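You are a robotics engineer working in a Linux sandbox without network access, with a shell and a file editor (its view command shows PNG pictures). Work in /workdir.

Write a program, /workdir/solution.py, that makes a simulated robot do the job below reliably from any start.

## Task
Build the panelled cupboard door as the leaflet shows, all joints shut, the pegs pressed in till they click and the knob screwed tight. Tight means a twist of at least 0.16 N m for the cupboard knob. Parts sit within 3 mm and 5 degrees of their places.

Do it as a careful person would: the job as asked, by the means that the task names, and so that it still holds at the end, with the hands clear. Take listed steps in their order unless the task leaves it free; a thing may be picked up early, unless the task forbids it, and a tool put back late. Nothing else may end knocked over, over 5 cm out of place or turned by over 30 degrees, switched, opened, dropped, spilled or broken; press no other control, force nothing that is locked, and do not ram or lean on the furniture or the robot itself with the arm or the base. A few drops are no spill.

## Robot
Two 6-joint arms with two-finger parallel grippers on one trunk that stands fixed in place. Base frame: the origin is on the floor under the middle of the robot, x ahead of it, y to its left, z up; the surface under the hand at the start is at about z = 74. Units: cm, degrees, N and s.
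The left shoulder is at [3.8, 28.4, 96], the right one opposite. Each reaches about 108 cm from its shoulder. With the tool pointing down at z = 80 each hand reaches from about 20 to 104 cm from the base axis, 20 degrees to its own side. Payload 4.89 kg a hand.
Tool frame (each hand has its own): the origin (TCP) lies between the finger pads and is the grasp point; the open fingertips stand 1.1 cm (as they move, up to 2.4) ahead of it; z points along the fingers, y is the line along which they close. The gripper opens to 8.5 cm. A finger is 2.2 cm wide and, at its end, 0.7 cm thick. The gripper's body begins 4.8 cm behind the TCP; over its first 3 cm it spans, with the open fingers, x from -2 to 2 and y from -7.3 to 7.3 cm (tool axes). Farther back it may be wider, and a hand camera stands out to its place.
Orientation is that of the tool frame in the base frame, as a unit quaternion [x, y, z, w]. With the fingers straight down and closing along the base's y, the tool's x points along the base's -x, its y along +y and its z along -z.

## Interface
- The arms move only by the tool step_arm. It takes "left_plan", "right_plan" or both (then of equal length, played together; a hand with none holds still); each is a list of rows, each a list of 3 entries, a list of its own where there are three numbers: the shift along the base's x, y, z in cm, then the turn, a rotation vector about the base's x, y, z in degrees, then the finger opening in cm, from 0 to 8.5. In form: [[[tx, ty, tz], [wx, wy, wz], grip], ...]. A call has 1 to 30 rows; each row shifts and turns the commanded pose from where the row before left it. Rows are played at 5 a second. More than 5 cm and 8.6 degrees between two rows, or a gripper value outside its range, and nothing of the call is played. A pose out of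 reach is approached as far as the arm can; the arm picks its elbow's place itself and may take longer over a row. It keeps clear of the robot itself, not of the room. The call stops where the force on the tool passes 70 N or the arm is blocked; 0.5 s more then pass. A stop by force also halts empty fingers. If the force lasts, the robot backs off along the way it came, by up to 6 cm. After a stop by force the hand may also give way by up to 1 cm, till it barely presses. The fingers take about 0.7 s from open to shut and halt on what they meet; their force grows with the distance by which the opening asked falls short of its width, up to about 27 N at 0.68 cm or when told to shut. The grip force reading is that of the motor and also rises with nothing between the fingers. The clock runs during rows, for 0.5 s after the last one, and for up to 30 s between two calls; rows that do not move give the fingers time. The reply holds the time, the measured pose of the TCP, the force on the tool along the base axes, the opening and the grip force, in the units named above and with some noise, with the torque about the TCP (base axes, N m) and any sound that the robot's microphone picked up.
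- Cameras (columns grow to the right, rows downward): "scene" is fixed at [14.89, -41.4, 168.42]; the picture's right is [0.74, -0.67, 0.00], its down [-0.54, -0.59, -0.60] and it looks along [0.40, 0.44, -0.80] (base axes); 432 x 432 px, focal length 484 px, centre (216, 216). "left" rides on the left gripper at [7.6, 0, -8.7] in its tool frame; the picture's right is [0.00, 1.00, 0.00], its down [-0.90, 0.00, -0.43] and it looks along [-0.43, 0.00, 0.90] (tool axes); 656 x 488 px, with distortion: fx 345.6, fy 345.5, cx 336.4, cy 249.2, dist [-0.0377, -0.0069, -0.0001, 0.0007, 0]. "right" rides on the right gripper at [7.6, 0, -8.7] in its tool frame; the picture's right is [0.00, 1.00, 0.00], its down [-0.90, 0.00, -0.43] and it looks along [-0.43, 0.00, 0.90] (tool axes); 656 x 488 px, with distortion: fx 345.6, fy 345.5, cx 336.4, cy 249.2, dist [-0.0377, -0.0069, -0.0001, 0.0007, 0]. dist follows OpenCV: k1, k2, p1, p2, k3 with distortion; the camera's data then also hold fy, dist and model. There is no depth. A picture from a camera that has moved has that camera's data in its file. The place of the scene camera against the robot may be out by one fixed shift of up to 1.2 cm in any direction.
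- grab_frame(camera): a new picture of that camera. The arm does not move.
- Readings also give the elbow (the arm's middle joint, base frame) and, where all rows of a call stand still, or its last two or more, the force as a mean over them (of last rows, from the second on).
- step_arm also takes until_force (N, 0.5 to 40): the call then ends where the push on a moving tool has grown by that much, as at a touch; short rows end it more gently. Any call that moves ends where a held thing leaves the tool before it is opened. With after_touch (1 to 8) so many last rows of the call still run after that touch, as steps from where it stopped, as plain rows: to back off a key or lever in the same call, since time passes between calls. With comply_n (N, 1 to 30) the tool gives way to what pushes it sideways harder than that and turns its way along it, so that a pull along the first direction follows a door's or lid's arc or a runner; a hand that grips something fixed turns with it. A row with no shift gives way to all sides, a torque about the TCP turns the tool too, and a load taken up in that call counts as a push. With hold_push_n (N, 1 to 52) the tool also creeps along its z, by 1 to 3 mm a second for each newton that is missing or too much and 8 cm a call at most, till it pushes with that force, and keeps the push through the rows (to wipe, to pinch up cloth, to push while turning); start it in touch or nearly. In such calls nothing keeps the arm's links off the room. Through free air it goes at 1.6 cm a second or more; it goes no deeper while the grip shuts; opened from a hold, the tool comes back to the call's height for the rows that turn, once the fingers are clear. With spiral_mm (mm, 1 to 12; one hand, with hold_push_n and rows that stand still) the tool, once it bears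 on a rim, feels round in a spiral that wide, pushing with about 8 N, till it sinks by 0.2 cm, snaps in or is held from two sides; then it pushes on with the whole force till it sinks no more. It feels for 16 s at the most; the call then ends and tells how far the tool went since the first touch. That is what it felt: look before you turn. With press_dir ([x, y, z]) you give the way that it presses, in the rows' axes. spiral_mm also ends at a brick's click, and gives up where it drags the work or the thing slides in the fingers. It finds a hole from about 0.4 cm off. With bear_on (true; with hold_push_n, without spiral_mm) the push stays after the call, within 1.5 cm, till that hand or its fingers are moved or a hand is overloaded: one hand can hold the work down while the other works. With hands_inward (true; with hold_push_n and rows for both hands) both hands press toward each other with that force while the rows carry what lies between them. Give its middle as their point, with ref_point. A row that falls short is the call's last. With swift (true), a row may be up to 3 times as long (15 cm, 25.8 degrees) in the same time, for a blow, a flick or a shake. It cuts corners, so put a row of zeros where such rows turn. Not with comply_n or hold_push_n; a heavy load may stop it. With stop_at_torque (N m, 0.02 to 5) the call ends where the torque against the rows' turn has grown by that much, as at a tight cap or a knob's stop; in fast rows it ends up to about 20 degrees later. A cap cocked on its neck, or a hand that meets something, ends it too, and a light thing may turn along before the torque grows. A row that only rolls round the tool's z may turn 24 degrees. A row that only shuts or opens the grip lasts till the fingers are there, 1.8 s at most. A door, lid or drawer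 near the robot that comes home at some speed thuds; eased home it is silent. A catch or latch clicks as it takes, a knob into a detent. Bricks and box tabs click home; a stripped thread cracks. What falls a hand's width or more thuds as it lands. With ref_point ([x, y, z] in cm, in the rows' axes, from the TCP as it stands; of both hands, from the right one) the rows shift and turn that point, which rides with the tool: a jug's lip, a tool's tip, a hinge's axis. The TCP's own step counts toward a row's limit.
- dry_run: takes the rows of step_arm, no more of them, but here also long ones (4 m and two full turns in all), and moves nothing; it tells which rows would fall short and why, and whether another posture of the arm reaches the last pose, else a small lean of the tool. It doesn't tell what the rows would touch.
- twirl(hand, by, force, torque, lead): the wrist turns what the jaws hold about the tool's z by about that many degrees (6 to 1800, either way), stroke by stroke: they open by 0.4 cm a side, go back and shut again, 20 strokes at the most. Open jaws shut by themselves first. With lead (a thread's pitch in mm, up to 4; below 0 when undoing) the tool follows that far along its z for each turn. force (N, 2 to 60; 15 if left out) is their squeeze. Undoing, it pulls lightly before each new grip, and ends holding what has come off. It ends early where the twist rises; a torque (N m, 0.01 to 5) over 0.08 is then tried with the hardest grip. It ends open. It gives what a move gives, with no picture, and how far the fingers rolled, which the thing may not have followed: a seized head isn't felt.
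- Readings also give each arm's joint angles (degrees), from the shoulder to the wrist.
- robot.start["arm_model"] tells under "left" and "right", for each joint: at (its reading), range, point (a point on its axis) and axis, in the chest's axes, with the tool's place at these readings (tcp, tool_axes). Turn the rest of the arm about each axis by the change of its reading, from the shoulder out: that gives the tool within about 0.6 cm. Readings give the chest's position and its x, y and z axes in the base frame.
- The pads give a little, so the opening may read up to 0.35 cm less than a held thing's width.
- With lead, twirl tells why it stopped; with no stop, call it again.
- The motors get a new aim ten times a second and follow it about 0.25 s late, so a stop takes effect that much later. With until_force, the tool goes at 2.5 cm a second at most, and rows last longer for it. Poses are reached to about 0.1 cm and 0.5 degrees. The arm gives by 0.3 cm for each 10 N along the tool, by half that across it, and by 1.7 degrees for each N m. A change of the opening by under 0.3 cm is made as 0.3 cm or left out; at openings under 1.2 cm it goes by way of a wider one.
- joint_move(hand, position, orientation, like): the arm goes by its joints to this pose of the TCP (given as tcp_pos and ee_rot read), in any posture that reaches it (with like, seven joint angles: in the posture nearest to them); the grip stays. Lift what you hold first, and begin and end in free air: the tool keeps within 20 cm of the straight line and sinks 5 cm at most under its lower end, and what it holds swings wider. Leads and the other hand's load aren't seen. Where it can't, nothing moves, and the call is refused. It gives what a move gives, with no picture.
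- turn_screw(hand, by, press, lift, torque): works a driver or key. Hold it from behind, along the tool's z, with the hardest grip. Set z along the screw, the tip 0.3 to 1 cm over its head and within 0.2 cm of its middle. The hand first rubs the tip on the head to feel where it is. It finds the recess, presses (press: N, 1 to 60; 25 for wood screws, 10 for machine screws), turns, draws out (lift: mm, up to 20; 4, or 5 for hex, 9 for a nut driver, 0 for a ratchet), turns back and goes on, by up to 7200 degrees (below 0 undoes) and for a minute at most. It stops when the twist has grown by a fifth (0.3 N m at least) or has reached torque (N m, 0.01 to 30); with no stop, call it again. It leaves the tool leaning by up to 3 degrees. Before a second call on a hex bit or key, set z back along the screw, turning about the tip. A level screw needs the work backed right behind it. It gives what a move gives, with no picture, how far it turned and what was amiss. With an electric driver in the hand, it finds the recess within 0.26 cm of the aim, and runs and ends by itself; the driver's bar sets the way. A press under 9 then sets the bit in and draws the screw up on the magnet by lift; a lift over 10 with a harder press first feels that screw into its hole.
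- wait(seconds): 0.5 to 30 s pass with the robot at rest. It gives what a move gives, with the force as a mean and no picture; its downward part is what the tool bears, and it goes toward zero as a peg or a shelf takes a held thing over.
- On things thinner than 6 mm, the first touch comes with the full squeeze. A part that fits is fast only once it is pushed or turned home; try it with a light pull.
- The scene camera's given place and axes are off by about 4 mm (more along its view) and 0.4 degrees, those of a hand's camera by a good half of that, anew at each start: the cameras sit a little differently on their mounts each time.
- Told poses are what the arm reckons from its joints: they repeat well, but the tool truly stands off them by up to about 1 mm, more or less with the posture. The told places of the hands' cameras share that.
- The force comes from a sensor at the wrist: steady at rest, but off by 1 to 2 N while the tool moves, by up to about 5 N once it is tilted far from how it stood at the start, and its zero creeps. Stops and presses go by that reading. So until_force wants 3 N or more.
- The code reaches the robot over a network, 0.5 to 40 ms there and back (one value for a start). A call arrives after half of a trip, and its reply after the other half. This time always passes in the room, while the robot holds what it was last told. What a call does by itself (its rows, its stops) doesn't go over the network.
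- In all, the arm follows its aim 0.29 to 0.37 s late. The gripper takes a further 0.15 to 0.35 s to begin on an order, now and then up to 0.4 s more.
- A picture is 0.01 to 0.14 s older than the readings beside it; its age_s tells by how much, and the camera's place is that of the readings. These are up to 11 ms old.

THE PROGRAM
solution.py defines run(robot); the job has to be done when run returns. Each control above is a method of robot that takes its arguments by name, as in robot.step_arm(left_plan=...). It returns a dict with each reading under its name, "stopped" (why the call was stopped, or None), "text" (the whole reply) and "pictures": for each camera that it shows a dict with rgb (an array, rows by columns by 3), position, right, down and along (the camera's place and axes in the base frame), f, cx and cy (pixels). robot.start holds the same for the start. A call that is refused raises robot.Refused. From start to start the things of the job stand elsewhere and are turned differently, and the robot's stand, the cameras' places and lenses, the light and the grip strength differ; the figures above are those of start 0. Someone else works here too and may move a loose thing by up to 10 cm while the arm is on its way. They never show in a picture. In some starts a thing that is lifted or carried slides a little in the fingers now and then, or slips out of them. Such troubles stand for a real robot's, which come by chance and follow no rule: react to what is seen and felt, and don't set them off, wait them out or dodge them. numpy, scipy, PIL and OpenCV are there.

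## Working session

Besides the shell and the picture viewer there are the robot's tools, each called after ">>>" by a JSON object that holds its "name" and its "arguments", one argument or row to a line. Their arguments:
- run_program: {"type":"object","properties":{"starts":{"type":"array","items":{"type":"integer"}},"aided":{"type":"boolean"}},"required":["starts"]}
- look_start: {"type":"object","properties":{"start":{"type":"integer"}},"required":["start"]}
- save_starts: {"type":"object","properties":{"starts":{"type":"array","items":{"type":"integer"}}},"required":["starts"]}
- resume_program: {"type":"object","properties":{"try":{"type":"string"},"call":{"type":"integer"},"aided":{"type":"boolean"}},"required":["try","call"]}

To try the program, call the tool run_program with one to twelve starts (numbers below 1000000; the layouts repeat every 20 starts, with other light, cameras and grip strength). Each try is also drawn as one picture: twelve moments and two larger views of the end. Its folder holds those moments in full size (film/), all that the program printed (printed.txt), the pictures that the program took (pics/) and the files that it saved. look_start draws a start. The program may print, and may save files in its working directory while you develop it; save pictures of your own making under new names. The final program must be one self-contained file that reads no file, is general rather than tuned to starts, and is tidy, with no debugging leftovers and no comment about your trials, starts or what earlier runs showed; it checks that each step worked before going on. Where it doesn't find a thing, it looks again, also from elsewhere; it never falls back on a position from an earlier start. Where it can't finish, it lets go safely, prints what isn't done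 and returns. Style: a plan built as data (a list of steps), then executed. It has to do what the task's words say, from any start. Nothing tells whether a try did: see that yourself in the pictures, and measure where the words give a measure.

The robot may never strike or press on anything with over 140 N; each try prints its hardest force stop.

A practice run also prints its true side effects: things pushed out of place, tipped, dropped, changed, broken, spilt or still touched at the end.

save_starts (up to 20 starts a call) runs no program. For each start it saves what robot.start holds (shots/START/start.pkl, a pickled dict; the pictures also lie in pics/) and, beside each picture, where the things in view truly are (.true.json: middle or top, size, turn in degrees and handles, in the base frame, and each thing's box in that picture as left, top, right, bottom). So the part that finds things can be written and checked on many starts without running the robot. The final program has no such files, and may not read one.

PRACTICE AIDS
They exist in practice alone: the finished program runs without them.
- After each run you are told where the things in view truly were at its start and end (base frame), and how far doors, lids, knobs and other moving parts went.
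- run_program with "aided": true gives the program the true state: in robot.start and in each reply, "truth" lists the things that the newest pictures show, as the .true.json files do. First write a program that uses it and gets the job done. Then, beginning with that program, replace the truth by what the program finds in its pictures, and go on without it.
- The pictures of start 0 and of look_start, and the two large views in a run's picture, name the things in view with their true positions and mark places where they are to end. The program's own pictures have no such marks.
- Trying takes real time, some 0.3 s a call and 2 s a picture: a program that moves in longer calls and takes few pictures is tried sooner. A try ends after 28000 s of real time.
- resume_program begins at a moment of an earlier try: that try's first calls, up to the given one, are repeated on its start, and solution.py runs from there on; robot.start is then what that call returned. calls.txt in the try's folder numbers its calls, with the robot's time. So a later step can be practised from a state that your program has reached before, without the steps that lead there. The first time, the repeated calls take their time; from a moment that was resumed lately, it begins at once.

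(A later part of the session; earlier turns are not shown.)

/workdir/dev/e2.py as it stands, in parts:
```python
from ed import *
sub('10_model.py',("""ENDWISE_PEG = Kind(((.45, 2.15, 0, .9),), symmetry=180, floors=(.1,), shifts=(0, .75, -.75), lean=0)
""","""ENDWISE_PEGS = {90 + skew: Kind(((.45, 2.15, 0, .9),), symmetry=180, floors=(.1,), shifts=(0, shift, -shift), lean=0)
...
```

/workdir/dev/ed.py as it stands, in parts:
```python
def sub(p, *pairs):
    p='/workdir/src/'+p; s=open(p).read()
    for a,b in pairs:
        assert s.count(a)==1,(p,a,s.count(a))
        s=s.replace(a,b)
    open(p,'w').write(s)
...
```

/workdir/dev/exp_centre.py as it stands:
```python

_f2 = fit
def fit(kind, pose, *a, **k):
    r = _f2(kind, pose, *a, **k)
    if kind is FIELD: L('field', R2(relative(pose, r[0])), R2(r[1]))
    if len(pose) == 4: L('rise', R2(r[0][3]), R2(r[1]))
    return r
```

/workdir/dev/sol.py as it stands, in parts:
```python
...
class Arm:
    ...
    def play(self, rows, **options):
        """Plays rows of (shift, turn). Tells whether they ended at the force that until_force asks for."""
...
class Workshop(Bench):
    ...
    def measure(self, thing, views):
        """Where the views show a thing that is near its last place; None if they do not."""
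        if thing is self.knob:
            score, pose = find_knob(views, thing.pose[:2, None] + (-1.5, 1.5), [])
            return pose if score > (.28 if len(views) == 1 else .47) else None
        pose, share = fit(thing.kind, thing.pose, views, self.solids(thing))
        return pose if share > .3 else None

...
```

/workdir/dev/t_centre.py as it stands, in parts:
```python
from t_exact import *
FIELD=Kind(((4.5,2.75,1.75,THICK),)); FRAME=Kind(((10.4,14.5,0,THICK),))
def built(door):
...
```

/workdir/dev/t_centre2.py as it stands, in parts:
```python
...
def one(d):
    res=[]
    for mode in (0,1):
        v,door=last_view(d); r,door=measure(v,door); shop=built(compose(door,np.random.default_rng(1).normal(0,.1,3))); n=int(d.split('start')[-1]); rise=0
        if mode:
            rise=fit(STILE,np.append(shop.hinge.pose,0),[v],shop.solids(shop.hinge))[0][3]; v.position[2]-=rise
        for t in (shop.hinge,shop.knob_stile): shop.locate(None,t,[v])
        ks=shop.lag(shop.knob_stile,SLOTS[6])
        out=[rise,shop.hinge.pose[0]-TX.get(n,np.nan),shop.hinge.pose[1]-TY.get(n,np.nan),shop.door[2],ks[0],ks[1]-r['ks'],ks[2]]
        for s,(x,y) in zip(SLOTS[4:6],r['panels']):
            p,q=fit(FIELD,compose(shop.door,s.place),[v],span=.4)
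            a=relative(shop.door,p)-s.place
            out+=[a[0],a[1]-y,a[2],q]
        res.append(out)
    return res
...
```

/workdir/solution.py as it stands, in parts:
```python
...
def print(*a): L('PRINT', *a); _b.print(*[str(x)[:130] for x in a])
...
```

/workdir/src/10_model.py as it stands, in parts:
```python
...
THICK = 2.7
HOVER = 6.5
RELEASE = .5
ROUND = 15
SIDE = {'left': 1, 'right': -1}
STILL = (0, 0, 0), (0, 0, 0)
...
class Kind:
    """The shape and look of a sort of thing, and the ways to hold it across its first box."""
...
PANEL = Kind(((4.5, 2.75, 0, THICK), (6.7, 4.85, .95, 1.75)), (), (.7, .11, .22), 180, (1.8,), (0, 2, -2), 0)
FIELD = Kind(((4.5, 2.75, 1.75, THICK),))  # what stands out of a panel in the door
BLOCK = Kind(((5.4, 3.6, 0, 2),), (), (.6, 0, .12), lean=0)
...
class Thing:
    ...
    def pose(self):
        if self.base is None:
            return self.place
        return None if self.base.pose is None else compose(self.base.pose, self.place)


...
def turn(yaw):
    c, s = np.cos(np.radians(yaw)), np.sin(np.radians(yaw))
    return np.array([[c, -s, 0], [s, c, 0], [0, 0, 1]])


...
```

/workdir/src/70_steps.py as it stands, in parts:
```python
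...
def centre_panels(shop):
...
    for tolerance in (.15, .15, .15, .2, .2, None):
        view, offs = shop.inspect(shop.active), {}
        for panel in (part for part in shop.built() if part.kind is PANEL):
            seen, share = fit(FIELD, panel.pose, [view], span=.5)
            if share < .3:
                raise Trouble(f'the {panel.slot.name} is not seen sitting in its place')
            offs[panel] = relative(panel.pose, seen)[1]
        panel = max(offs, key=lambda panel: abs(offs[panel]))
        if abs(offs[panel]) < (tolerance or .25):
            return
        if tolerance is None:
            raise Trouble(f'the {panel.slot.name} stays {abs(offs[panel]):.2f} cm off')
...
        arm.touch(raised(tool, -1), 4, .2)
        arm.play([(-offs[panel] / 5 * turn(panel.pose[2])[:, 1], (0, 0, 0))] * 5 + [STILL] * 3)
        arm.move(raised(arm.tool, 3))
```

```bash
cd /workdir && cut -c1-190 runs/058_start137/log.txt | head -90
```

```text
   0.0 STEP door square
 983.3   #1 inspect r p[71.57, 0.63, 95.04] y-0.6 l-0.2 F[-0.8, 1.1, -0.3] g8.52   
 983.3   #2 pic right
 983.3 rise 0.02 0.81
 983.3 measure hinge stile [79.5, 0.57, 89.74] -> [79.44, 0.54, 89.73] q0.81 err [-0.06, -0.06] -0.3 tilt 0
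 983.3 measure knob stile [63.1, 0.64, -90.26] -> [63.1, 0.57, -90.21] q0.82 err [-0.0, 0.07] -0.2 tilt 0
 983.3 door right [-0.11, -0.03, -0.36] ks[0.06, -0.05, 0.06]
 983.3 STEP panels centred
 983.3   #3 pic right
 983.3 rise 0.01 0.81
 983.3 measure hinge stile [79.44, 0.54, 89.73] -> [79.45, 0.53, 89.72] q0.81 err [-0.05, -0.07] -0.3 tilt 0
 983.3 measure knob stile [63.1, 0.57, -90.21] -> [63.11, 0.56, -90.22] q0.82 err [0.01, 0.06] -0.2 tilt 0
 983.3 door right [-0.11, -0.04, -0.37] ks[0.05, -0.05, 0.06]
 983.3 field [0.06, -0.16, -0.13] 0.62
 983.3 field [0.09, 0.04, -0.01] 0.86
 986.7   #4 point_at r p[71.3, 6.88, 82.26] y30.0 l0.1 F[-0.8, 0.9, 0.1] g0.0   
 987.7   #5 point_at r p[71.26, 6.73, 81.34] y29.5 l0.1 F[0.1, 0.9, 0.5] g0.0   
 988.8   #6 point_at r p[71.3, 6.85, 81.33] y29.5 l0.1 F[-0.1, 0.9, 0.3] g0.0   
 992.2   #7 centre_panels r p[71.34, 6.87, 79.11] y29.9 l-0.2 F[-0.4, 0.6, 1.0] g0.0 {'until_force': 4} stopped in row 14 (right hand): FORCE 
 994.4   #8 centre_panels r p[71.31, 6.97, 79.12] y29.9 l-0.2 F[-0.1, 0.7, 0.1] g0.0   
 995.7   #9 centre_panels r p[71.25, 6.95, 82.1] y29.9 l-0.2 F[-0.5, 0.9, -0.8] g0.0   
 997.6   #10 inspect r p[71.54, 0.61, 94.99] y-0.3 l0.0 F[-0.3, 0.9, -0.1] g8.52   
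 997.6   #11 pic right
 997.6 rise 0.03 0.81
 997.6 measure hinge stile [79.45, 0.53, 89.72] -> [79.47, 0.58, 89.74] q0.81 err [-0.03, -0.02] -0.3 tilt 0
 997.6 measure knob stile [63.11, 0.56, -90.22] -> [63.12, 0.6, -90.17] q0.82 err [0.02, 0.1] -0.2 tilt 0
 997.6 door right [-0.09, 0.02, -0.35] ks[0.06, -0.06, 0.09]
 997.6 field [0.06, -0.16, -0.03] 0.74
 997.6 field [0.08, 0.03, -0.17] 0.86
1000.8   #12 point_at r p[71.3, 6.88, 82.24] y29.8 l-0.3 F[0.0, 0.4, 0.1] g0.0   
1001.9   #13 point_at r p[71.33, 6.86, 81.35] y29.7 l0.2 F[-0.4, 0.5, 0.6] g0.0   
1005.4   #14 centre_panels r p[71.34, 6.87, 79.11] y29.7 l0.2 F[-0.3, 0.8, 1.6] g0.0 {'until_force': 4} stopped in row 15 (right hand): FORCE 
1007.6   #15 centre_panels r p[71.3, 6.97, 79.1] y29.7 l0.2 F[-0.1, 1.0, 0.0] g0.0   
1008.9   #16 centre_panels r p[71.32, 6.98, 82.12] y29.7 l0.2 F[-0.1, 0.8, -0.6] g0.0   
1010.6   #17 inspect r p[71.59, 0.67, 94.98] y-0.5 l0.1 F[-0.5, 0.8, -0.3] g8.52   
1010.6   #18 pic right
1010.6 rise 0.01 0.81
1010.6 measure hinge stile [79.47, 0.58, 89.74] -> [79.45, 0.57, 89.73] q0.81 err [-0.05, -0.03] -0.3 tilt 0
1010.6 measure knob stile [63.12, 0.6, -90.17] -> [63.1, 0.59, -90.18] q0.82 err [-0.0, 0.09] -0.2 tilt 0
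1010.6 door right [-0.11, 0.01, -0.36] ks[0.05, -0.06, 0.09]
1010.6 field [0.04, -0.16, -0.09] 0.76
1010.6 field [0.11, 0.04, 0.0] 0.89
1013.8   #19 point_at r p[71.29, 6.84, 82.26] y30.1 l-0.3 F[-0.4, 0.8, 0.1] g0.0   
1014.8   #20 point_at r p[71.29, 6.83, 81.35] y29.5 l0.2 F[0.2, 1.3, 0.0] g0.0   
1018.1   #21 centre_panels r p[71.29, 6.87, 79.1] y29.5 l0.2 F[-0.7, 0.1, 1.4] g0.0 {'until_force': 4} stopped in row 14 (right hand): FORCE 
1020.4   #22 centre_panels r p[71.26, 6.95, 79.1] y29.5 l0.1 F[0.0, 0.3, 0.3] g0.0   
1021.7   #23 centre_panels r p[71.27, 6.98, 82.07] y29.5 l0.1 F[-0.1, 1.0, -0.7] g0.0   
1023.4   #24 inspect r p[71.58, 0.65, 95.04] y0.2 l-0.2 F[-0.1, 1.1, -0.7] g8.48   
1023.4   #25 pic right
1023.4 rise 0.03 0.8
1023.4 measure hinge stile [79.45, 0.57, 89.73] -> [79.46, 0.54, 89.74] q0.80 err [-0.04, -0.06] -0.3 tilt 0
1023.4 measure knob stile [63.1, 0.59, -90.18] -> [63.12, 0.57, -90.22] q0.82 err [0.02, 0.07] -0.2 tilt 0
1023.4 door right [-0.1, -0.03, -0.35] ks[0.06, -0.05, 0.05]
1023.4 field [0.04, -0.15, -0.14] 0.76
1023.4 field [0.11, 0.04, 0.01] 0.89
1024.7   #26 rise r p[71.57, 0.67, 95.03] y0.3 l-0.2 F[0.0, 1.2, -0.7] g8.48   
1028.6   #27 run r p[49.95, -52.02, 104.04] y-0.2 l0.1 F[-0.3, 1.4, -0.4] g8.48   
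1028.6 PRINT The door is built.
```

```bash
cd /workdir/dev && sed -i 's/FIELD=Kind(((4.5,2.75,1.75,THICK),))/FIELD=Kind(((4.5,2.75,THICK,THICK),))/' t_centre.py && python3 - <<'EOF'
s=open('t_centre2.py').read()
s=s.replace("        for t in (shop.hinge,shop.knob_stile): shop.locate","        if mode: r,_=measure(v,door)\n        for t in (shop.hinge,shop.knob_stile): shop.locate").replace("span=.4","span=.5")
open('t_centre2.py','w').write(s)
from ed import *
sub('10_model.py',("FIELD = Kind(((4.5, 2.75, 1.75, THICK),))  # what stands out of a panel in the door","FIELD = Kind(((4.5, 2.75, THICK, THICK),))  # a panel's top"))
sub('70_steps.py',("""        arm.play([(-offs[panel] / 5 * turn(panel.pose[2])[:, 1], (0, 0, 0))] * 5 + [STILL] * 3)
""","""        sideways = [(-offs[panel] / 5 * turn(panel.pose[2])[:, 1], (0, 0, 0))] * 5
        arm.play([STILL] * 5 + sideways + [STILL] * 3, hold_push_n=5)
"""))
EOF
cd .. && ./build.sh && cd dev && timeout 500 python3 t_centre2.py 053 054 056 | head -15; cd ..; dev/resbuild.sh dev/exp_centre.py 056_start137:456 054_start129:531 056_start139:513 056_start143:530
```

```text
rise     | mean +0.000 sd 0.000 min +0.00 max +0.00 | mean +0.144 sd 0.076 min +0.01 max +0.30
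absX     | mean +0.066 sd 0.084 min -0.10 max +0.21 | mean -0.020 sd 0.068 min -0.16 max +0.11
absY     | mean -0.114 sd 0.091 min -0.27 max -0.00 | mean -0.051 sd 0.074 min -0.13 max +0.11
yaw      | mean -0.094 sd 0.163 min -0.40 max +0.25 | mean -0.087 sd 0.165 min -0.39 max +0.25
ksX      | mean -0.040 sd 0.045 min -0.12 max +0.04 | mean +0.048 sd 0.024 min -0.06 max +0.08
ksYerr   | mean +0.039 sd 0.047 min -0.06 max +0.17 | mean +0.001 sd 0.009 min -0.03 max +0.01
ksYaw    | mean +0.079 sd 0.071 min -0.05 max +0.26 | mean +0.072 sd 0.070 min -0.04 max +0.26
Lx       | mean -0.041 sd 0.046 min -0.11 max +0.11 | mean +0.011 sd 0.045 min -0.10 max +0.11
LyErr    | mean +0.060 sd 0.052 min -0.02 max +0.20 | mean +0.024 sd 0.018 min -0.00 max +0.07
Lyaw     | mean +0.252 sd 0.290 min -0.27 max +0.86 | mean +0.220 sd 0.305 min -0.29 max +0.82
Lq       | mean +0.914 sd 0.013 min +0.84 max +0.92 | mean +0.893 sd 0.061 min +0.66 max +0.92
Rx       | mean +0.030 sd 0.049 min -0.07 max +0.14 | mean +0.082 sd 0.047 min -0.01 max +0.15
RyErr    | mean +0.034 sd 0.053 min -0.04 max +0.17 | mean -0.023 sd 0.018 min -0.06 max +0.01
Ryaw     | mean +0.057 sd 0.210 min -0.36 max +0.46 | mean +0.068 sd 0.226 min -0.36 max +0.50
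Rq       | mean +0.913 sd 0.022 min +0.79 max +0.92 | mean +0.897 sd 0.063 min +0.66 max +0.92
056_start137 456 456 982.2
054_start129 531 531 1100.7
056_start139 513 513 1041.0
056_start143 530 530 1113.2
```

>>> {"name": "resume_program", "arguments": {
  "try": "056_start137",
  "call": 456,
  "aided": true
}}

```text
start 137: the program ran to its end; ended at 1002 s after 12 calls; force stops 0; side effects: none; picture: runs/059_start137/film.png
truly, at the start (base frame, cm): hinge stile middle [74.7, 0.4, 75.3], turned -87.0 degrees; knob stile middle [70.5, -39.1, 75.9], turned 13.0 degrees; end rail middle [58.8, 18.1, 75.3], turned -58.0 degrees; dark middle rail middle [63.1, 34.0, 75.3], turned -58.0 degrees; end rail middle [62.5, 47.8, 75.3], turned -110.0 degrees; raised panel middle [88.6, 37.6, 75.3], turned 12.0 degrees; raised panel middle [57.5, -12.1, 75.3], turned 61.0 degrees; joint peg middle [72.6, -21.4, 76.9], turned -108.0 degrees; joint peg middle [71.4, -24.8, 76.9], turned -108.0 degrees; joint peg middle [70.3, -28.2, 76.9], turned -108.0 degrees; joint peg middle [76.0, -22.5, 76.9], turned -108.0 degrees; joint peg middle [74.9, -25.9, 76.9], turned -108.0 degrees; joint peg middle [73.7, -29.3, 76.9], turned -108.0 degrees; cupboard knob middle [63.0, -26.0, 75.6], turned -44.0 degrees; joint peg block middle [73.2, -25.3, 75.0], turned -108.0 degrees; door leaflet middle [93.9, 2.0, 87.3], turned -90.0 degrees
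truly, at the end (base frame, cm): hinge stile middle [79.5, 0.6, 75.3], turned -90.0 degrees; knob stile middle [63.1, 0.5, 75.9], turned 90.0 degrees; end rail middle [71.3, 13.1, 75.3], turned 90.0 degrees; dark middle rail middle [71.3, 0.6, 75.3], turned -90.0 degrees; end rail middle [71.3, -11.9, 75.3], turned -90.0 degrees; raised panel middle [71.3, -5.6, 75.3], turned 90.0 degrees; raised panel middle [71.3, 6.7, 75.3], turned -90.0 degrees; joint peg middle [78.8, 13.1, 76.5], turned -60.0 degrees; joint peg middle [63.8, 13.0, 76.5], turned -120.0 degrees; joint peg middle [63.8, 0.5, 76.5], turned -75.0 degrees; joint peg middle [78.8, 0.6, 76.5], turned -134.0 degrees; joint peg middle [78.8, -11.9, 76.5], turned -75.0 degrees; joint peg middle [63.8, -12.0, 76.5], turned -90.0 degrees; cupboard knob middle [62.9, -5.7, 78.3], turned -15.0 degrees
The door is built.
```

```bash
cd /workdir && grep -vE 'measure|pic|rise|point_at|inspect' runs/059_start137/log.txt | cut -c1-190 | head -90
```

```text
   0.0 STEP door square
 983.3 door right [-0.11, -0.03, -0.36] ks[0.06, -0.05, 0.06]
 983.3 STEP panels centred
 983.3 door right [-0.11, -0.04, -0.38] ks[0.05, -0.05, 0.07]
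 983.3 field [0.01, -0.21, -0.15] 0.92
 983.3 field [0.05, 0.08, -0.02] 0.92
 991.0   #6 centre_panels r p[71.28, 6.81, 79.12] y29.5 l-0.2 F[-0.4, 0.4, 1.1] g0.0 {'until_force': 4} stopped in row 14 (right hand): FORCE 
 994.3   #7 centre_panels r p[71.35, 6.86, 79.09] y29.5 l-0.1 F[-0.1, -1.2, 4.5] g0.0 {'hold_push_n': 5}  
 995.6   #8 centre_panels r p[71.27, 6.97, 81.83] y29.5 l-0.2 F[-0.3, 1.1, -0.9] g0.0   
 997.3 door right [-0.11, -0.04, -0.33] ks[0.05, -0.04, 0.05]
 997.3 field [0.05, -0.11, 0.07] 0.92
 997.3 field [0.05, 0.09, -0.01] 0.92
1002.4   #12 run r p[49.94, -52.06, 104.01] y-0.3 l0.1 F[-0.4, 1.5, -0.5] g8.52   
1002.4 PRINT The door is built.
```

```bash
cd /workdir/dev && python3 - <<'EOF'
from ed import *
sub('70_steps.py',("""        sideways = [(-offs[panel] / 5 * turn(panel.pose[2])[:, 1], (0, 0, 0))] * 5
""","""        draw = offs[panel] + np.copysign(GIVE, offs[panel])
        sideways = [(-draw / 5 * turn(panel.pose[2])[:, 1], (0, 0, 0))] * 5
"""))
sub('10_model.py',("RELEASE = .5\n","RELEASE = .5\nGIVE = .08  # how far the fingertips lag when they draw a part along\n"))
EOF
cd ..; dev/resbuild.sh dev/exp_centre.py 056_start137:456 054_start129:531 056_start139:513 056_start143:530
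```

```text
056_start137 456 456 982.2
054_start129 531 531 1100.7
056_start139 513 513 1041.0
056_start143 530 530 1113.2
```

>>> {"name": "resume_program", "arguments": {
  "try": "054_start129",
  "call": 531,
  "aided": true
}}

```text
start 129: the program ran to its end; ended at 1142 s after 20 calls; force stops 0; side effects: none; picture: runs/060_start129/film.png
truly, at the start (base frame, cm): hinge stile middle [83.9, 6.4, 75.3], turned -90.0 degrees; knob stile middle [82.5, -35.0, 75.9], turned -166.0 degrees; end rail middle [64.8, 16.0, 75.3], turned 95.0 degrees; dark middle rail middle [67.4, 26.9, 75.3], turned 101.0 degrees; end rail middle [64.1, 36.5, 75.3], turned -92.0 degrees; raised panel middle [83.2, 40.5, 75.3], turned -56.0 degrees; raised panel middle [63.0, -7.1, 75.3], turned 74.0 degrees; joint peg middle [75.3, -13.3, 76.9], turned -91.0 degrees; joint peg middle [75.2, -16.9, 76.9], turned -91.0 degrees; joint peg middle [75.2, -20.5, 76.9], turned -91.0 degrees; joint peg middle [78.9, -13.4, 76.9], turned -91.0 degrees; joint peg middle [78.8, -17.0, 76.9], turned -91.0 degrees; joint peg middle [78.8, -20.6, 76.9], turned -91.0 degrees; cupboard knob middle [74.4, -4.3, 75.6], turned 1.0 degrees; joint peg block middle [77.0, -17.0, 75.0], turned -91.0 degrees
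truly, at the end (base frame, cm): hinge stile middle [84.5, 7.7, 75.3], turned -90.0 degrees; knob stile middle [68.1, 7.7, 75.9], turned 90.0 degrees; end rail middle [76.3, 20.2, 75.3], turned 90.0 degrees; dark middle rail middle [76.3, 7.7, 75.3], turned 90.0 degrees; end rail middle [76.3, -4.8, 75.3], turned -90.0 degrees; raised panel middle [76.4, 1.4, 75.3], turned -90.0 degrees; raised panel middle [76.2, 13.9, 75.3], turned 90.0 degrees; joint peg middle [83.8, 7.7, 76.5], turned -47.0 degrees; joint peg middle [68.8, 20.2, 76.5], turned -120.0 degrees; joint peg middle [68.8, 7.7, 76.5], turned -75.0 degrees; joint peg middle [83.8, 20.2, 76.5], turned -57.0 degrees; joint peg middle [83.8, -4.8, 76.5], turned -75.0 degrees; joint peg middle [68.8, -4.8, 76.5], turned -75.0 degrees; cupboard knob middle [67.9, 1.4, 78.3], turned 18.0 degrees
The door is built.
```

>>> {"name": "resume_program", "arguments": {
  "try": "056_start139",
  "call": 513,
  "aided": true
}}

```text
start 139: the program ran to its end; ended at 1098 s after 33 calls; force stops 0; side effects: none; picture: runs/061_start139/film.png
truly, at the start (base frame, cm): hinge stile middle [89.4, -8.0, 75.3], turned -90.0 degrees; knob stile middle [81.2, -49.8, 75.9], turned -167.0 degrees; end rail middle [81.4, -6.7, 75.3], turned -12.0 degrees; dark middle rail middle [68.0, -1.9, 75.3], turned -147.0 degrees; end rail middle [72.1, 33.9, 75.3], turned -97.0 degrees; raised panel middle [76.7, 17.2, 75.3], turned -36.0 degrees; raised panel middle [67.6, -24.6, 75.3], turned -5.0 degrees; joint peg middle [82.8, -30.9, 76.9], turned -116.0 degrees; joint peg middle [81.2, -34.1, 76.9], turned -116.0 degrees; joint peg middle [79.6, -37.3, 76.9], turned -116.0 degrees; joint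 peg middle [86.0, -32.5, 76.9], turned -116.0 degrees; joint peg middle [84.4, -35.7, 76.9], turned -116.0 degrees; joint peg middle [82.9, -38.9, 76.9], turned -116.0 degrees; cupboard knob middle [104.8, -35.6, 75.6], turned -167.0 degrees; joint peg block middle [82.8, -34.9, 75.0], turned -116.0 degrees
truly, at the end (base frame, cm): hinge stile middle [89.5, -8.4, 75.3], turned -90.0 degrees; knob stile middle [73.1, -8.4, 75.9], turned 90.0 degrees; end rail middle [81.3, -20.9, 75.3], turned -90.0 degrees; dark middle rail middle [81.3, -8.4, 75.3], turned -90.0 degrees; end rail middle [81.3, 4.1, 75.3], turned 90.0 degrees; raised panel middle [81.3, -2.1, 75.3], turned -90.0 degrees; raised panel middle [81.4, -14.6, 75.3], turned 90.0 degrees; joint peg middle [73.8, -8.4, 76.5], turned -87.0 degrees; joint peg middle [73.8, -20.9, 76.5], turned -105.0 degrees; cupboard knob middle [72.9, -14.6, 78.3], turned -3.0 degrees
The door is built.
```

>>> {"name": "resume_program", "arguments": {
  "try": "056_start143",
  "call": 530,
  "aided": true
}}

```text
start 143: the program ran to its end; ended at 1142 s after 16 calls; force stops 0; side effects: none; picture: runs/062_start143/film.png
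truly, at the start (base frame, cm): hinge stile middle [77.5, 1.3, 75.3], turned -91.0 degrees; knob stile middle [72.1, -40.8, 75.9], turned 178.0 degrees; end rail middle [57.6, 21.6, 75.3], turned -117.0 degrees; dark middle rail middle [64.7, 36.8, 75.3], turned -100.0 degrees; end rail middle [63.5, 3.8, 75.3], turned 139.0 degrees; raised panel middle [74.4, 23.8, 75.3], turned 90.0 degrees; raised panel middle [64.3, -16.4, 75.3], turned -175.0 degrees; joint peg middle [76.2, -25.2, 76.9], turned -88.0 degrees; joint peg middle [76.3, -28.8, 76.9], turned -88.0 degrees; joint peg middle [76.5, -32.4, 76.9], turned -88.0 degrees; joint peg middle [79.8, -25.0, 76.9], turned -88.0 degrees; joint peg middle [79.9, -28.6, 76.9], turned -88.0 degrees; joint peg middle [80.1, -32.2, 76.9], turned -88.0 degrees; cupboard knob middle [50.8, -26.6, 75.6], turned -130.0 degrees; joint peg block middle [78.1, -28.7, 75.0], turned -88.0 degrees; door leaflet middle [93.9, -3.0, 87.3], turned -90.0 degrees
truly, at the end (base frame, cm): hinge stile middle [79.5, 1.0, 75.3], turned -90.0 degrees; knob stile middle [63.1, 1.0, 75.9], turned 90.0 degrees; end rail middle [71.3, -11.5, 75.3], turned -90.0 degrees; dark middle rail middle [71.3, 1.0, 75.3], turned -90.0 degrees; end rail middle [71.3, 13.5, 75.3], turned 90.0 degrees; raised panel middle [71.3, 7.3, 75.3], turned 91.0 degrees; raised panel middle [71.4, -5.3, 75.3], turned 90.0 degrees; joint peg middle [78.8, 1.0, 76.5], turned -134.0 degrees; joint peg middle [63.8, 13.5, 76.5], turned -1.0 degrees; joint peg middle [63.8, 1.0, 76.5], turned -59.0 degrees; joint peg middle [78.8, 13.5, 76.5], turned -60.0 degrees; joint peg middle [78.8, -11.5, 76.5], turned -75.0 degrees; joint peg middle [63.8, -11.5, 76.5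], turned -78.0 degrees; cupboard knob middle [62.9, -5.2, 78.3], turned 10.0 degrees
The door is built.
```

```bash
cd /workdir && for d in runs/06[012]_start*; do echo == $d; grep -vE 'measure|pic|rise|point_at|inspect' $d/log.txt | cut -c1-170 | head -70; done
```

```text
== runs/060_start129
   0.0 STEP door square
1101.8 door right [-0.03, -0.0, -0.47] ks[0.04, -0.03, 0.06]
1101.8 STEP panels centred
1101.8 door right [-0.02, -0.0, -0.46] ks[0.04, -0.03, 0.05]
1101.8 field [-0.1, -0.23, -0.1] 0.92
1101.8 field [0.04, -0.15, -0.31] 0.92
1116.7   #7 centre_panels l p[76.4, 14.01, 79.06] y-15.5 l-0.1 F[-0.6, -0.3, 2.3] g0.0 {'until_force': 4} stopped in row 15 (left hand): FORCE 
1120.0   #8 centre_panels l p[76.38, 14.24, 79.06] y-15.5 l0.0 F[-0.3, -2.7, 5.1] g0.0 {'hold_push_n': 5}  
1121.3   #9 centre_panels l p[76.41, 14.32, 81.94] y-15.5 l-0.1 F[-0.7, 0.4, -0.5] g0.0   
1123.1 door left [0.04, 0.15, -0.31] ks[0.04, -0.05, 0.19]
1123.1 field [-0.11, -0.07, 0.26] 0.92
1123.1 field [0.09, -0.19, 0.06] 0.92
1130.7   #14 centre_panels l p[76.4, 1.62, 79.04] y-14.9 l-0.1 F[-0.5, -0.1, 1.4] g0.0 {'until_force': 4} stopped in row 15 (left hand): FORCE 
1134.0   #15 centre_panels l p[76.42, 1.75, 79.04] y-14.9 l0.0 F[-2.6, -1.7, 6.6] g0.0 {'hold_push_n': 5}  
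1135.3   #16 centre_panels l p[76.37, 1.83, 81.78] y-15.4 l0.2 F[-0.8, -0.2, -0.5] g0.0   
1137.0 door left [0.05, 0.16, -0.29] ks[0.05, -0.05, 0.18]
1137.0 field [-0.12, -0.07, 0.17] 0.92
1137.0 field [0.12, -0.09, -0.15] 0.92
1142.0   #20 run l p[49.97, 51.95, 103.9] y0.3 l-0.3 F[-0.4, -0.2, 0.2] g8.46   
1142.0 PRINT The door is built.
== runs/061_start139
   0.0 STEP door square
1042.0 door right [0.05, -0.02, 0.17] ks[0.06, 0.13, -0.09]
1046.5   #3 square_door r p[73.2, -4.85, 84.75] y90.3 l-0.1 F[0.5, -0.2, 0.7] g5.24   
1047.5   #4 grasp r p[73.06, -4.87, 83.24] y90.3 l-0.1 F[0.3, -0.8, 0.2] g5.24   
1048.5   #5 grasp r p[73.22, -4.87, 83.16] y89.8 l-0.1 F[0.6, -1.0, 0.3] g5.24   
1049.5   #6 grasp r p[73.09, -4.88, 83.15] y89.8 l-0.1 F[0.3, 0.2, 0.1] g5.24   
1052.1   #7 grasp r p[73.07, -4.85, 78.11] y90.2 l0.3 F[0.5, 0.3, 0.8] g5.24 {'until_force': 6}  
1053.9   #8 grasp r p[73.06, -4.85, 78.13] y90.2 l0.3 F[0.8, 0.7, 0.4] g4.4   
1053.9 grasped knob stile right -3.6 180 0 2 0.8
1054.7   #9 square_door r p[73.06, -4.85, 78.13] y90.2 l0.3 F[-0.5, 0.7, 1.0] g4.4 {'until_force': 12}  
1056.2   #10 square_door r p[73.16, -4.87, 78.14] y90.2 l-0.2 F[-1.3, -0.1, 0.3] g4.4 {'until_force': 15} stopped in row 5 (right hand): FORCE 
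1059.3   #11 square_door r p[73.16, -4.88, 78.14] y90.2 l-0.2 F[-14.8, 3.0, 1.2] g4.4 {'hold_push_n': 15, 'press_dir': [np.float64(0.9999999996796579), np.float64(-2.5311
1061.0   #12 let_go r p[73.16, -4.88, 78.14] y90.2 l-0.2 F[-0.5, 0.1, 0.3] g4.96   
1062.2   #13 let_go r p[73.54, -4.99, 84.7] y90.2 l-0.0 F[0.0, 0.0, 0.0] g4.96   
1065.4 door right [0.04, -0.02, 0.16] ks[0.07, 0.08, -0.03]
1065.4 STEP panels centred
1065.4 door right [0.05, -0.02, 0.17] ks[0.05, 0.09, -0.05]
1065.4 field [0.03, 0.19, 0.19] 0.92
1065.4 field [0.06, 0.24, -0.2] 0.92
1072.7   #19 centre_panels r p[81.25, -14.8, 79.04] y15.2 l-0.4 F[-0.3, -0.4, 1.5] g0.0 {'until_force': 4} stopped in row 15 (right hand): FORCE 
1075.8   #20 centre_panels r p[81.29, -14.96, 79.03] y15.2 l-0.2 F[-2.5, 2.2, 6.2] g0.0 {'hold_push_n': 5}  
1077.0   #21 centre_panels r p[81.26, -15.09, 81.75] y15.2 l-0.2 F[0.0, -0.1, -0.8] g0.0   
1078.7 door right [0.02, -0.01, 0.14] ks[0.06, 0.09, -0.0]
1078.7 field [0.04, 0.18, 0.09] 0.92
1078.7 field [0.11, 0.09, -0.21] 0.92
1086.7   #27 centre_panels r p[81.22, -2.28, 79.03] y15.2 l-0.0 F[0.4, -0.1, 0.5] g0.0 {'until_force': 4} stopped in row 14 (right hand): FORCE 
1089.9   #28 centre_panels r p[81.22, -2.43, 79.03] y15.2 l0.2 F[1.4, 1.8, 5.3] g0.0 {'hold_push_n': 5}  
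1091.1   #29 centre_panels r p[81.16, -2.49, 81.75] y15.2 l0.1 F[0.2, 0.2, -0.1] g0.0   
1092.7 door right [0.04, -0.02, 0.15] ks[0.07, 0.08, -0.02]
1092.7 field [0.05, 0.07, 0.05] 0.92
1092.7 field [0.13, 0.1, -0.18] 0.92
1097.5   #33 run r p[50.1, -52.01, 103.96] y0.0 l-0.1 F[-0.2, 0.0, 0.0] g8.53   
1097.5 PRINT The door is built.
== runs/062_start143
   0.0 STEP door square
   0.0 door right [-0.37, 0.01, 0.17] ks[0.02, 0.18, 0.04]
1118.0   #2 square_door r p[63.12, -2.53, 84.73] y89.6 l0.0 F[0.7, 0.7, 1.1] g5.24   
1119.0   #3 grasp r p[63.06, -2.46, 83.17] y90.2 l0.0 F[0.6, 0.4, 0.8] g5.24   
1121.7   #4 grasp r p[63.19, -2.45, 78.18] y90.2 l0.0 F[0.3, 0.9, 1.0] g5.24 {'until_force': 6}  
1123.6   #5 grasp r p[63.13, -2.45, 78.18] y90.0 l-0.0 F[-2.1, 1.3, 1.3] g4.4   
1123.6 grasped knob stile right 3.6 180 0 2 0.8
1124.5   #6 square_door r p[63.12, -2.46, 78.18] y90.0 l-0.0 F[-1.9, 1.2, 1.5] g4.4 {'until_force': 12}  
1126.1   #7 square_door r p[63.13, -2.56, 78.19] y90.0 l-0.1 F[-1.8, -1.8, 2.0] g4.4 {'until_force': 15} stopped in row 6 (right hand): FORCE 
1129.4   #8 square_door r p[63.15, -2.59, 78.18] y90.0 l0.1 F[-17.7, 3.5, 4.8] g4.4 {'hold_push_n': 15, 'press_dir': [np.float64(0.9999943244611508), np.float64(-0.003369
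1131.0   #9 let_go r p[63.15, -2.59, 78.18] y90.0 l0.1 F[0.4, 0.5, 0.7] g4.96   
1132.3   #10 let_go r p[63.68, -2.7, 84.72] y90.0 l-0.1 F[0.6, 0.3, 0.4] g4.96   
1133.4   #11 let_go r p[63.16, -2.58, 84.63] y90.0 l-0.1 F[0.5, 0.5, 0.5] g4.96   
1136.9 door right [-0.37, 0.01, 0.09] ks[0.07, 0.04, 0.08]
1136.9 STEP panels centred
1136.9 door right [-0.36, 0.01, 0.1] ks[0.06, 0.04, 0.07]
1136.9 field [-0.05, 0.03, 0.79] 0.92
1136.9 field [0.13, -0.04, -0.25] 0.92
1142.3   #16 run r p[49.96, -51.97, 104.06] y-0.1 l-0.1 F[0.6, 0.6, 0.3] g8.52   
1142.3 PRINT The door is built.
```

```bash
cd /workdir/dev && python3 - <<'EOF'
from ed import *
import re
s=open('/workdir/src/10_model.py').read()
if 'GIVE = .08' in s: sub('10_model.py',("GIVE = .08 ","GIVE = .15 "))
EOF
cd /workdir && diff -r dev/src_056 src; ./devbuild.sh dev/exp_centre.py && python3 -c "import ast;ast.parse(open('solution.py').read());print('ok')" && grep -n "^RESUME" solution.py | cut -c1-60
```

```text
diff -r dev/src_056/10_model.py src/10_model.py
4c4
< on with its rise over the table and its tilt about the base's x and y. Every part has its long side along its own x
---
> on with its rise over the table and any tilt about the base's x and y. Every part has its long side along its own x
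22a23
> GIVE = .15  # how far the fingertips lag when they draw a part along
76a78
> FIELD = Kind(((4.5, 2.75, THICK, THICK),))  # a panel's top
85d86
< PEG_HEAD = replace(PEG, boxes=((0, 0, 0, 0),), floors=(4.75,))  # for the shut fingers
147c148
<     tilt = Rotation.from_rotvec((*pose[4:], 0), degrees=True).as_matrix()
---
>     tilt = Rotation.from_rotvec((*pose[4:], 0, 0, 0)[:3], degrees=True).as_matrix()
diff -r dev/src_056/60_handling.py src/60_handling.py
136c136,137
<         """Looks at the door from above. Parts that are seen off their places count as not built in."""
---
>         """Looks at the door from above, with the camera's height set by the hinge stile's length, and gives the view.
>         Parts that are seen off their places count as not built in."""
141c142,145
<         views = [self.view(arm)]
---
>         view = self.view(arm)
>         if self.hinge.slot:
>             pose, share = fit(STILE, np.append(self.hinge.pose, 0), [view], self.solids(self.hinge))
>             view.position[2] -= pose[3] * (share > .3 and abs(pose[3]) < .6)
144c148
<                 self.locate(arm, part, views)
---
>                 self.locate(arm, part, [view])
146c150
<         if self.knob.base and stud_is_bare(views[0], self.knob_stile.pose):
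---
>         if self.knob.base and stud_is_bare(view, self.knob_stile.pose):
154a159,170
>         return view
> 
>     def point_at(self, pose, level):
>         """Brings the shut fingers over a place at some level. Gives the arm and the tool pose at that level."""
>         spot = Thing('spot', replace(PEG, boxes=((0, 0, 0, 0),), floors=(level,)))
>         choice = self.choose_grip(spot, pose, [(0, pose)])
>         if choice is None:
>             raise Trouble('no fingertips reach the place that is to be pressed')
>         arm, tool = choice[0].arm, choice[0].tool(choice[1])
>         self.travel(arm, raised(tool, 3), 0)
>         arm.move(raised(tool, 2), .1)
>         return arm, tool
diff -r dev/src_056/70_steps.py src/70_steps.py
190,195c190
<     hole = compose(stile.pose, spot)
<     choice = shop.choose_grip(Thing('peg head', PEG_HEAD), hole, [(0, hole)])
<     if choice is None:
<         raise Trouble('no hand can press the peg')
<     grip, pose, _ = choice
<     arm, tool = grip.arm, grip.tool(pose)
---
>     arm, tool = shop.point_at(compose(stile.pose, spot), 4.75)
200,201d194
<     shop.travel(arm, raised(tool, 3), 0)
<     arm.move(raised(tool, 2), .1)
269a263,284
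> 
> 
> def centre_panels(shop):
>     """Draws the panels sideways in their grooves, with the fingertips, till both lie midway between their rails."""
>     for tolerance in (.15, .15, .15, .2, .2, None):
>         view, offs = shop.inspect(shop.active), {}
>         for panel in (part for part in shop.built() if part.kind is PANEL):
>             seen, share = fit(FIELD, panel.pose, [view], span=.5)
>             if share < .3:
>                 raise Trouble(f'the {panel.slot.name} is not seen sitting in its place')
>             offs[panel] = relative(panel.pose, seen)[1]
>         panel = max(offs, key=lambda panel: abs(offs[panel]))
>         if abs(offs[panel]) < (tolerance or .25):
>             return
>         if tolerance is None:
>             raise Trouble(f'the {panel.slot.name} stays {abs(offs[panel]):.2f} cm off')
>         arm, tool = shop.point_at(panel.pose, THICK + .2)
>         arm.touch(raised(tool, -1), 4, .2)
>         draw = offs[panel] + np.copysign(GIVE, offs[panel])
>         sideways = [(-draw / 5 * turn(panel.pose[2])[:, 1], (0, 0, 0))] * 5
>         arm.play([STILL] * 5 + sideways + [STILL] * 3, hold_push_n=5)
>         arm.move(raised(arm.tool, 3))
diff -r dev/src_056/80_run.py src/80_run.py
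23c23,24
<         Step('door square', square_door)]
---
>         Step('door square', square_door),
>         Step('panels centred', centre_panels)]
ok
1896:RESUME = None
```

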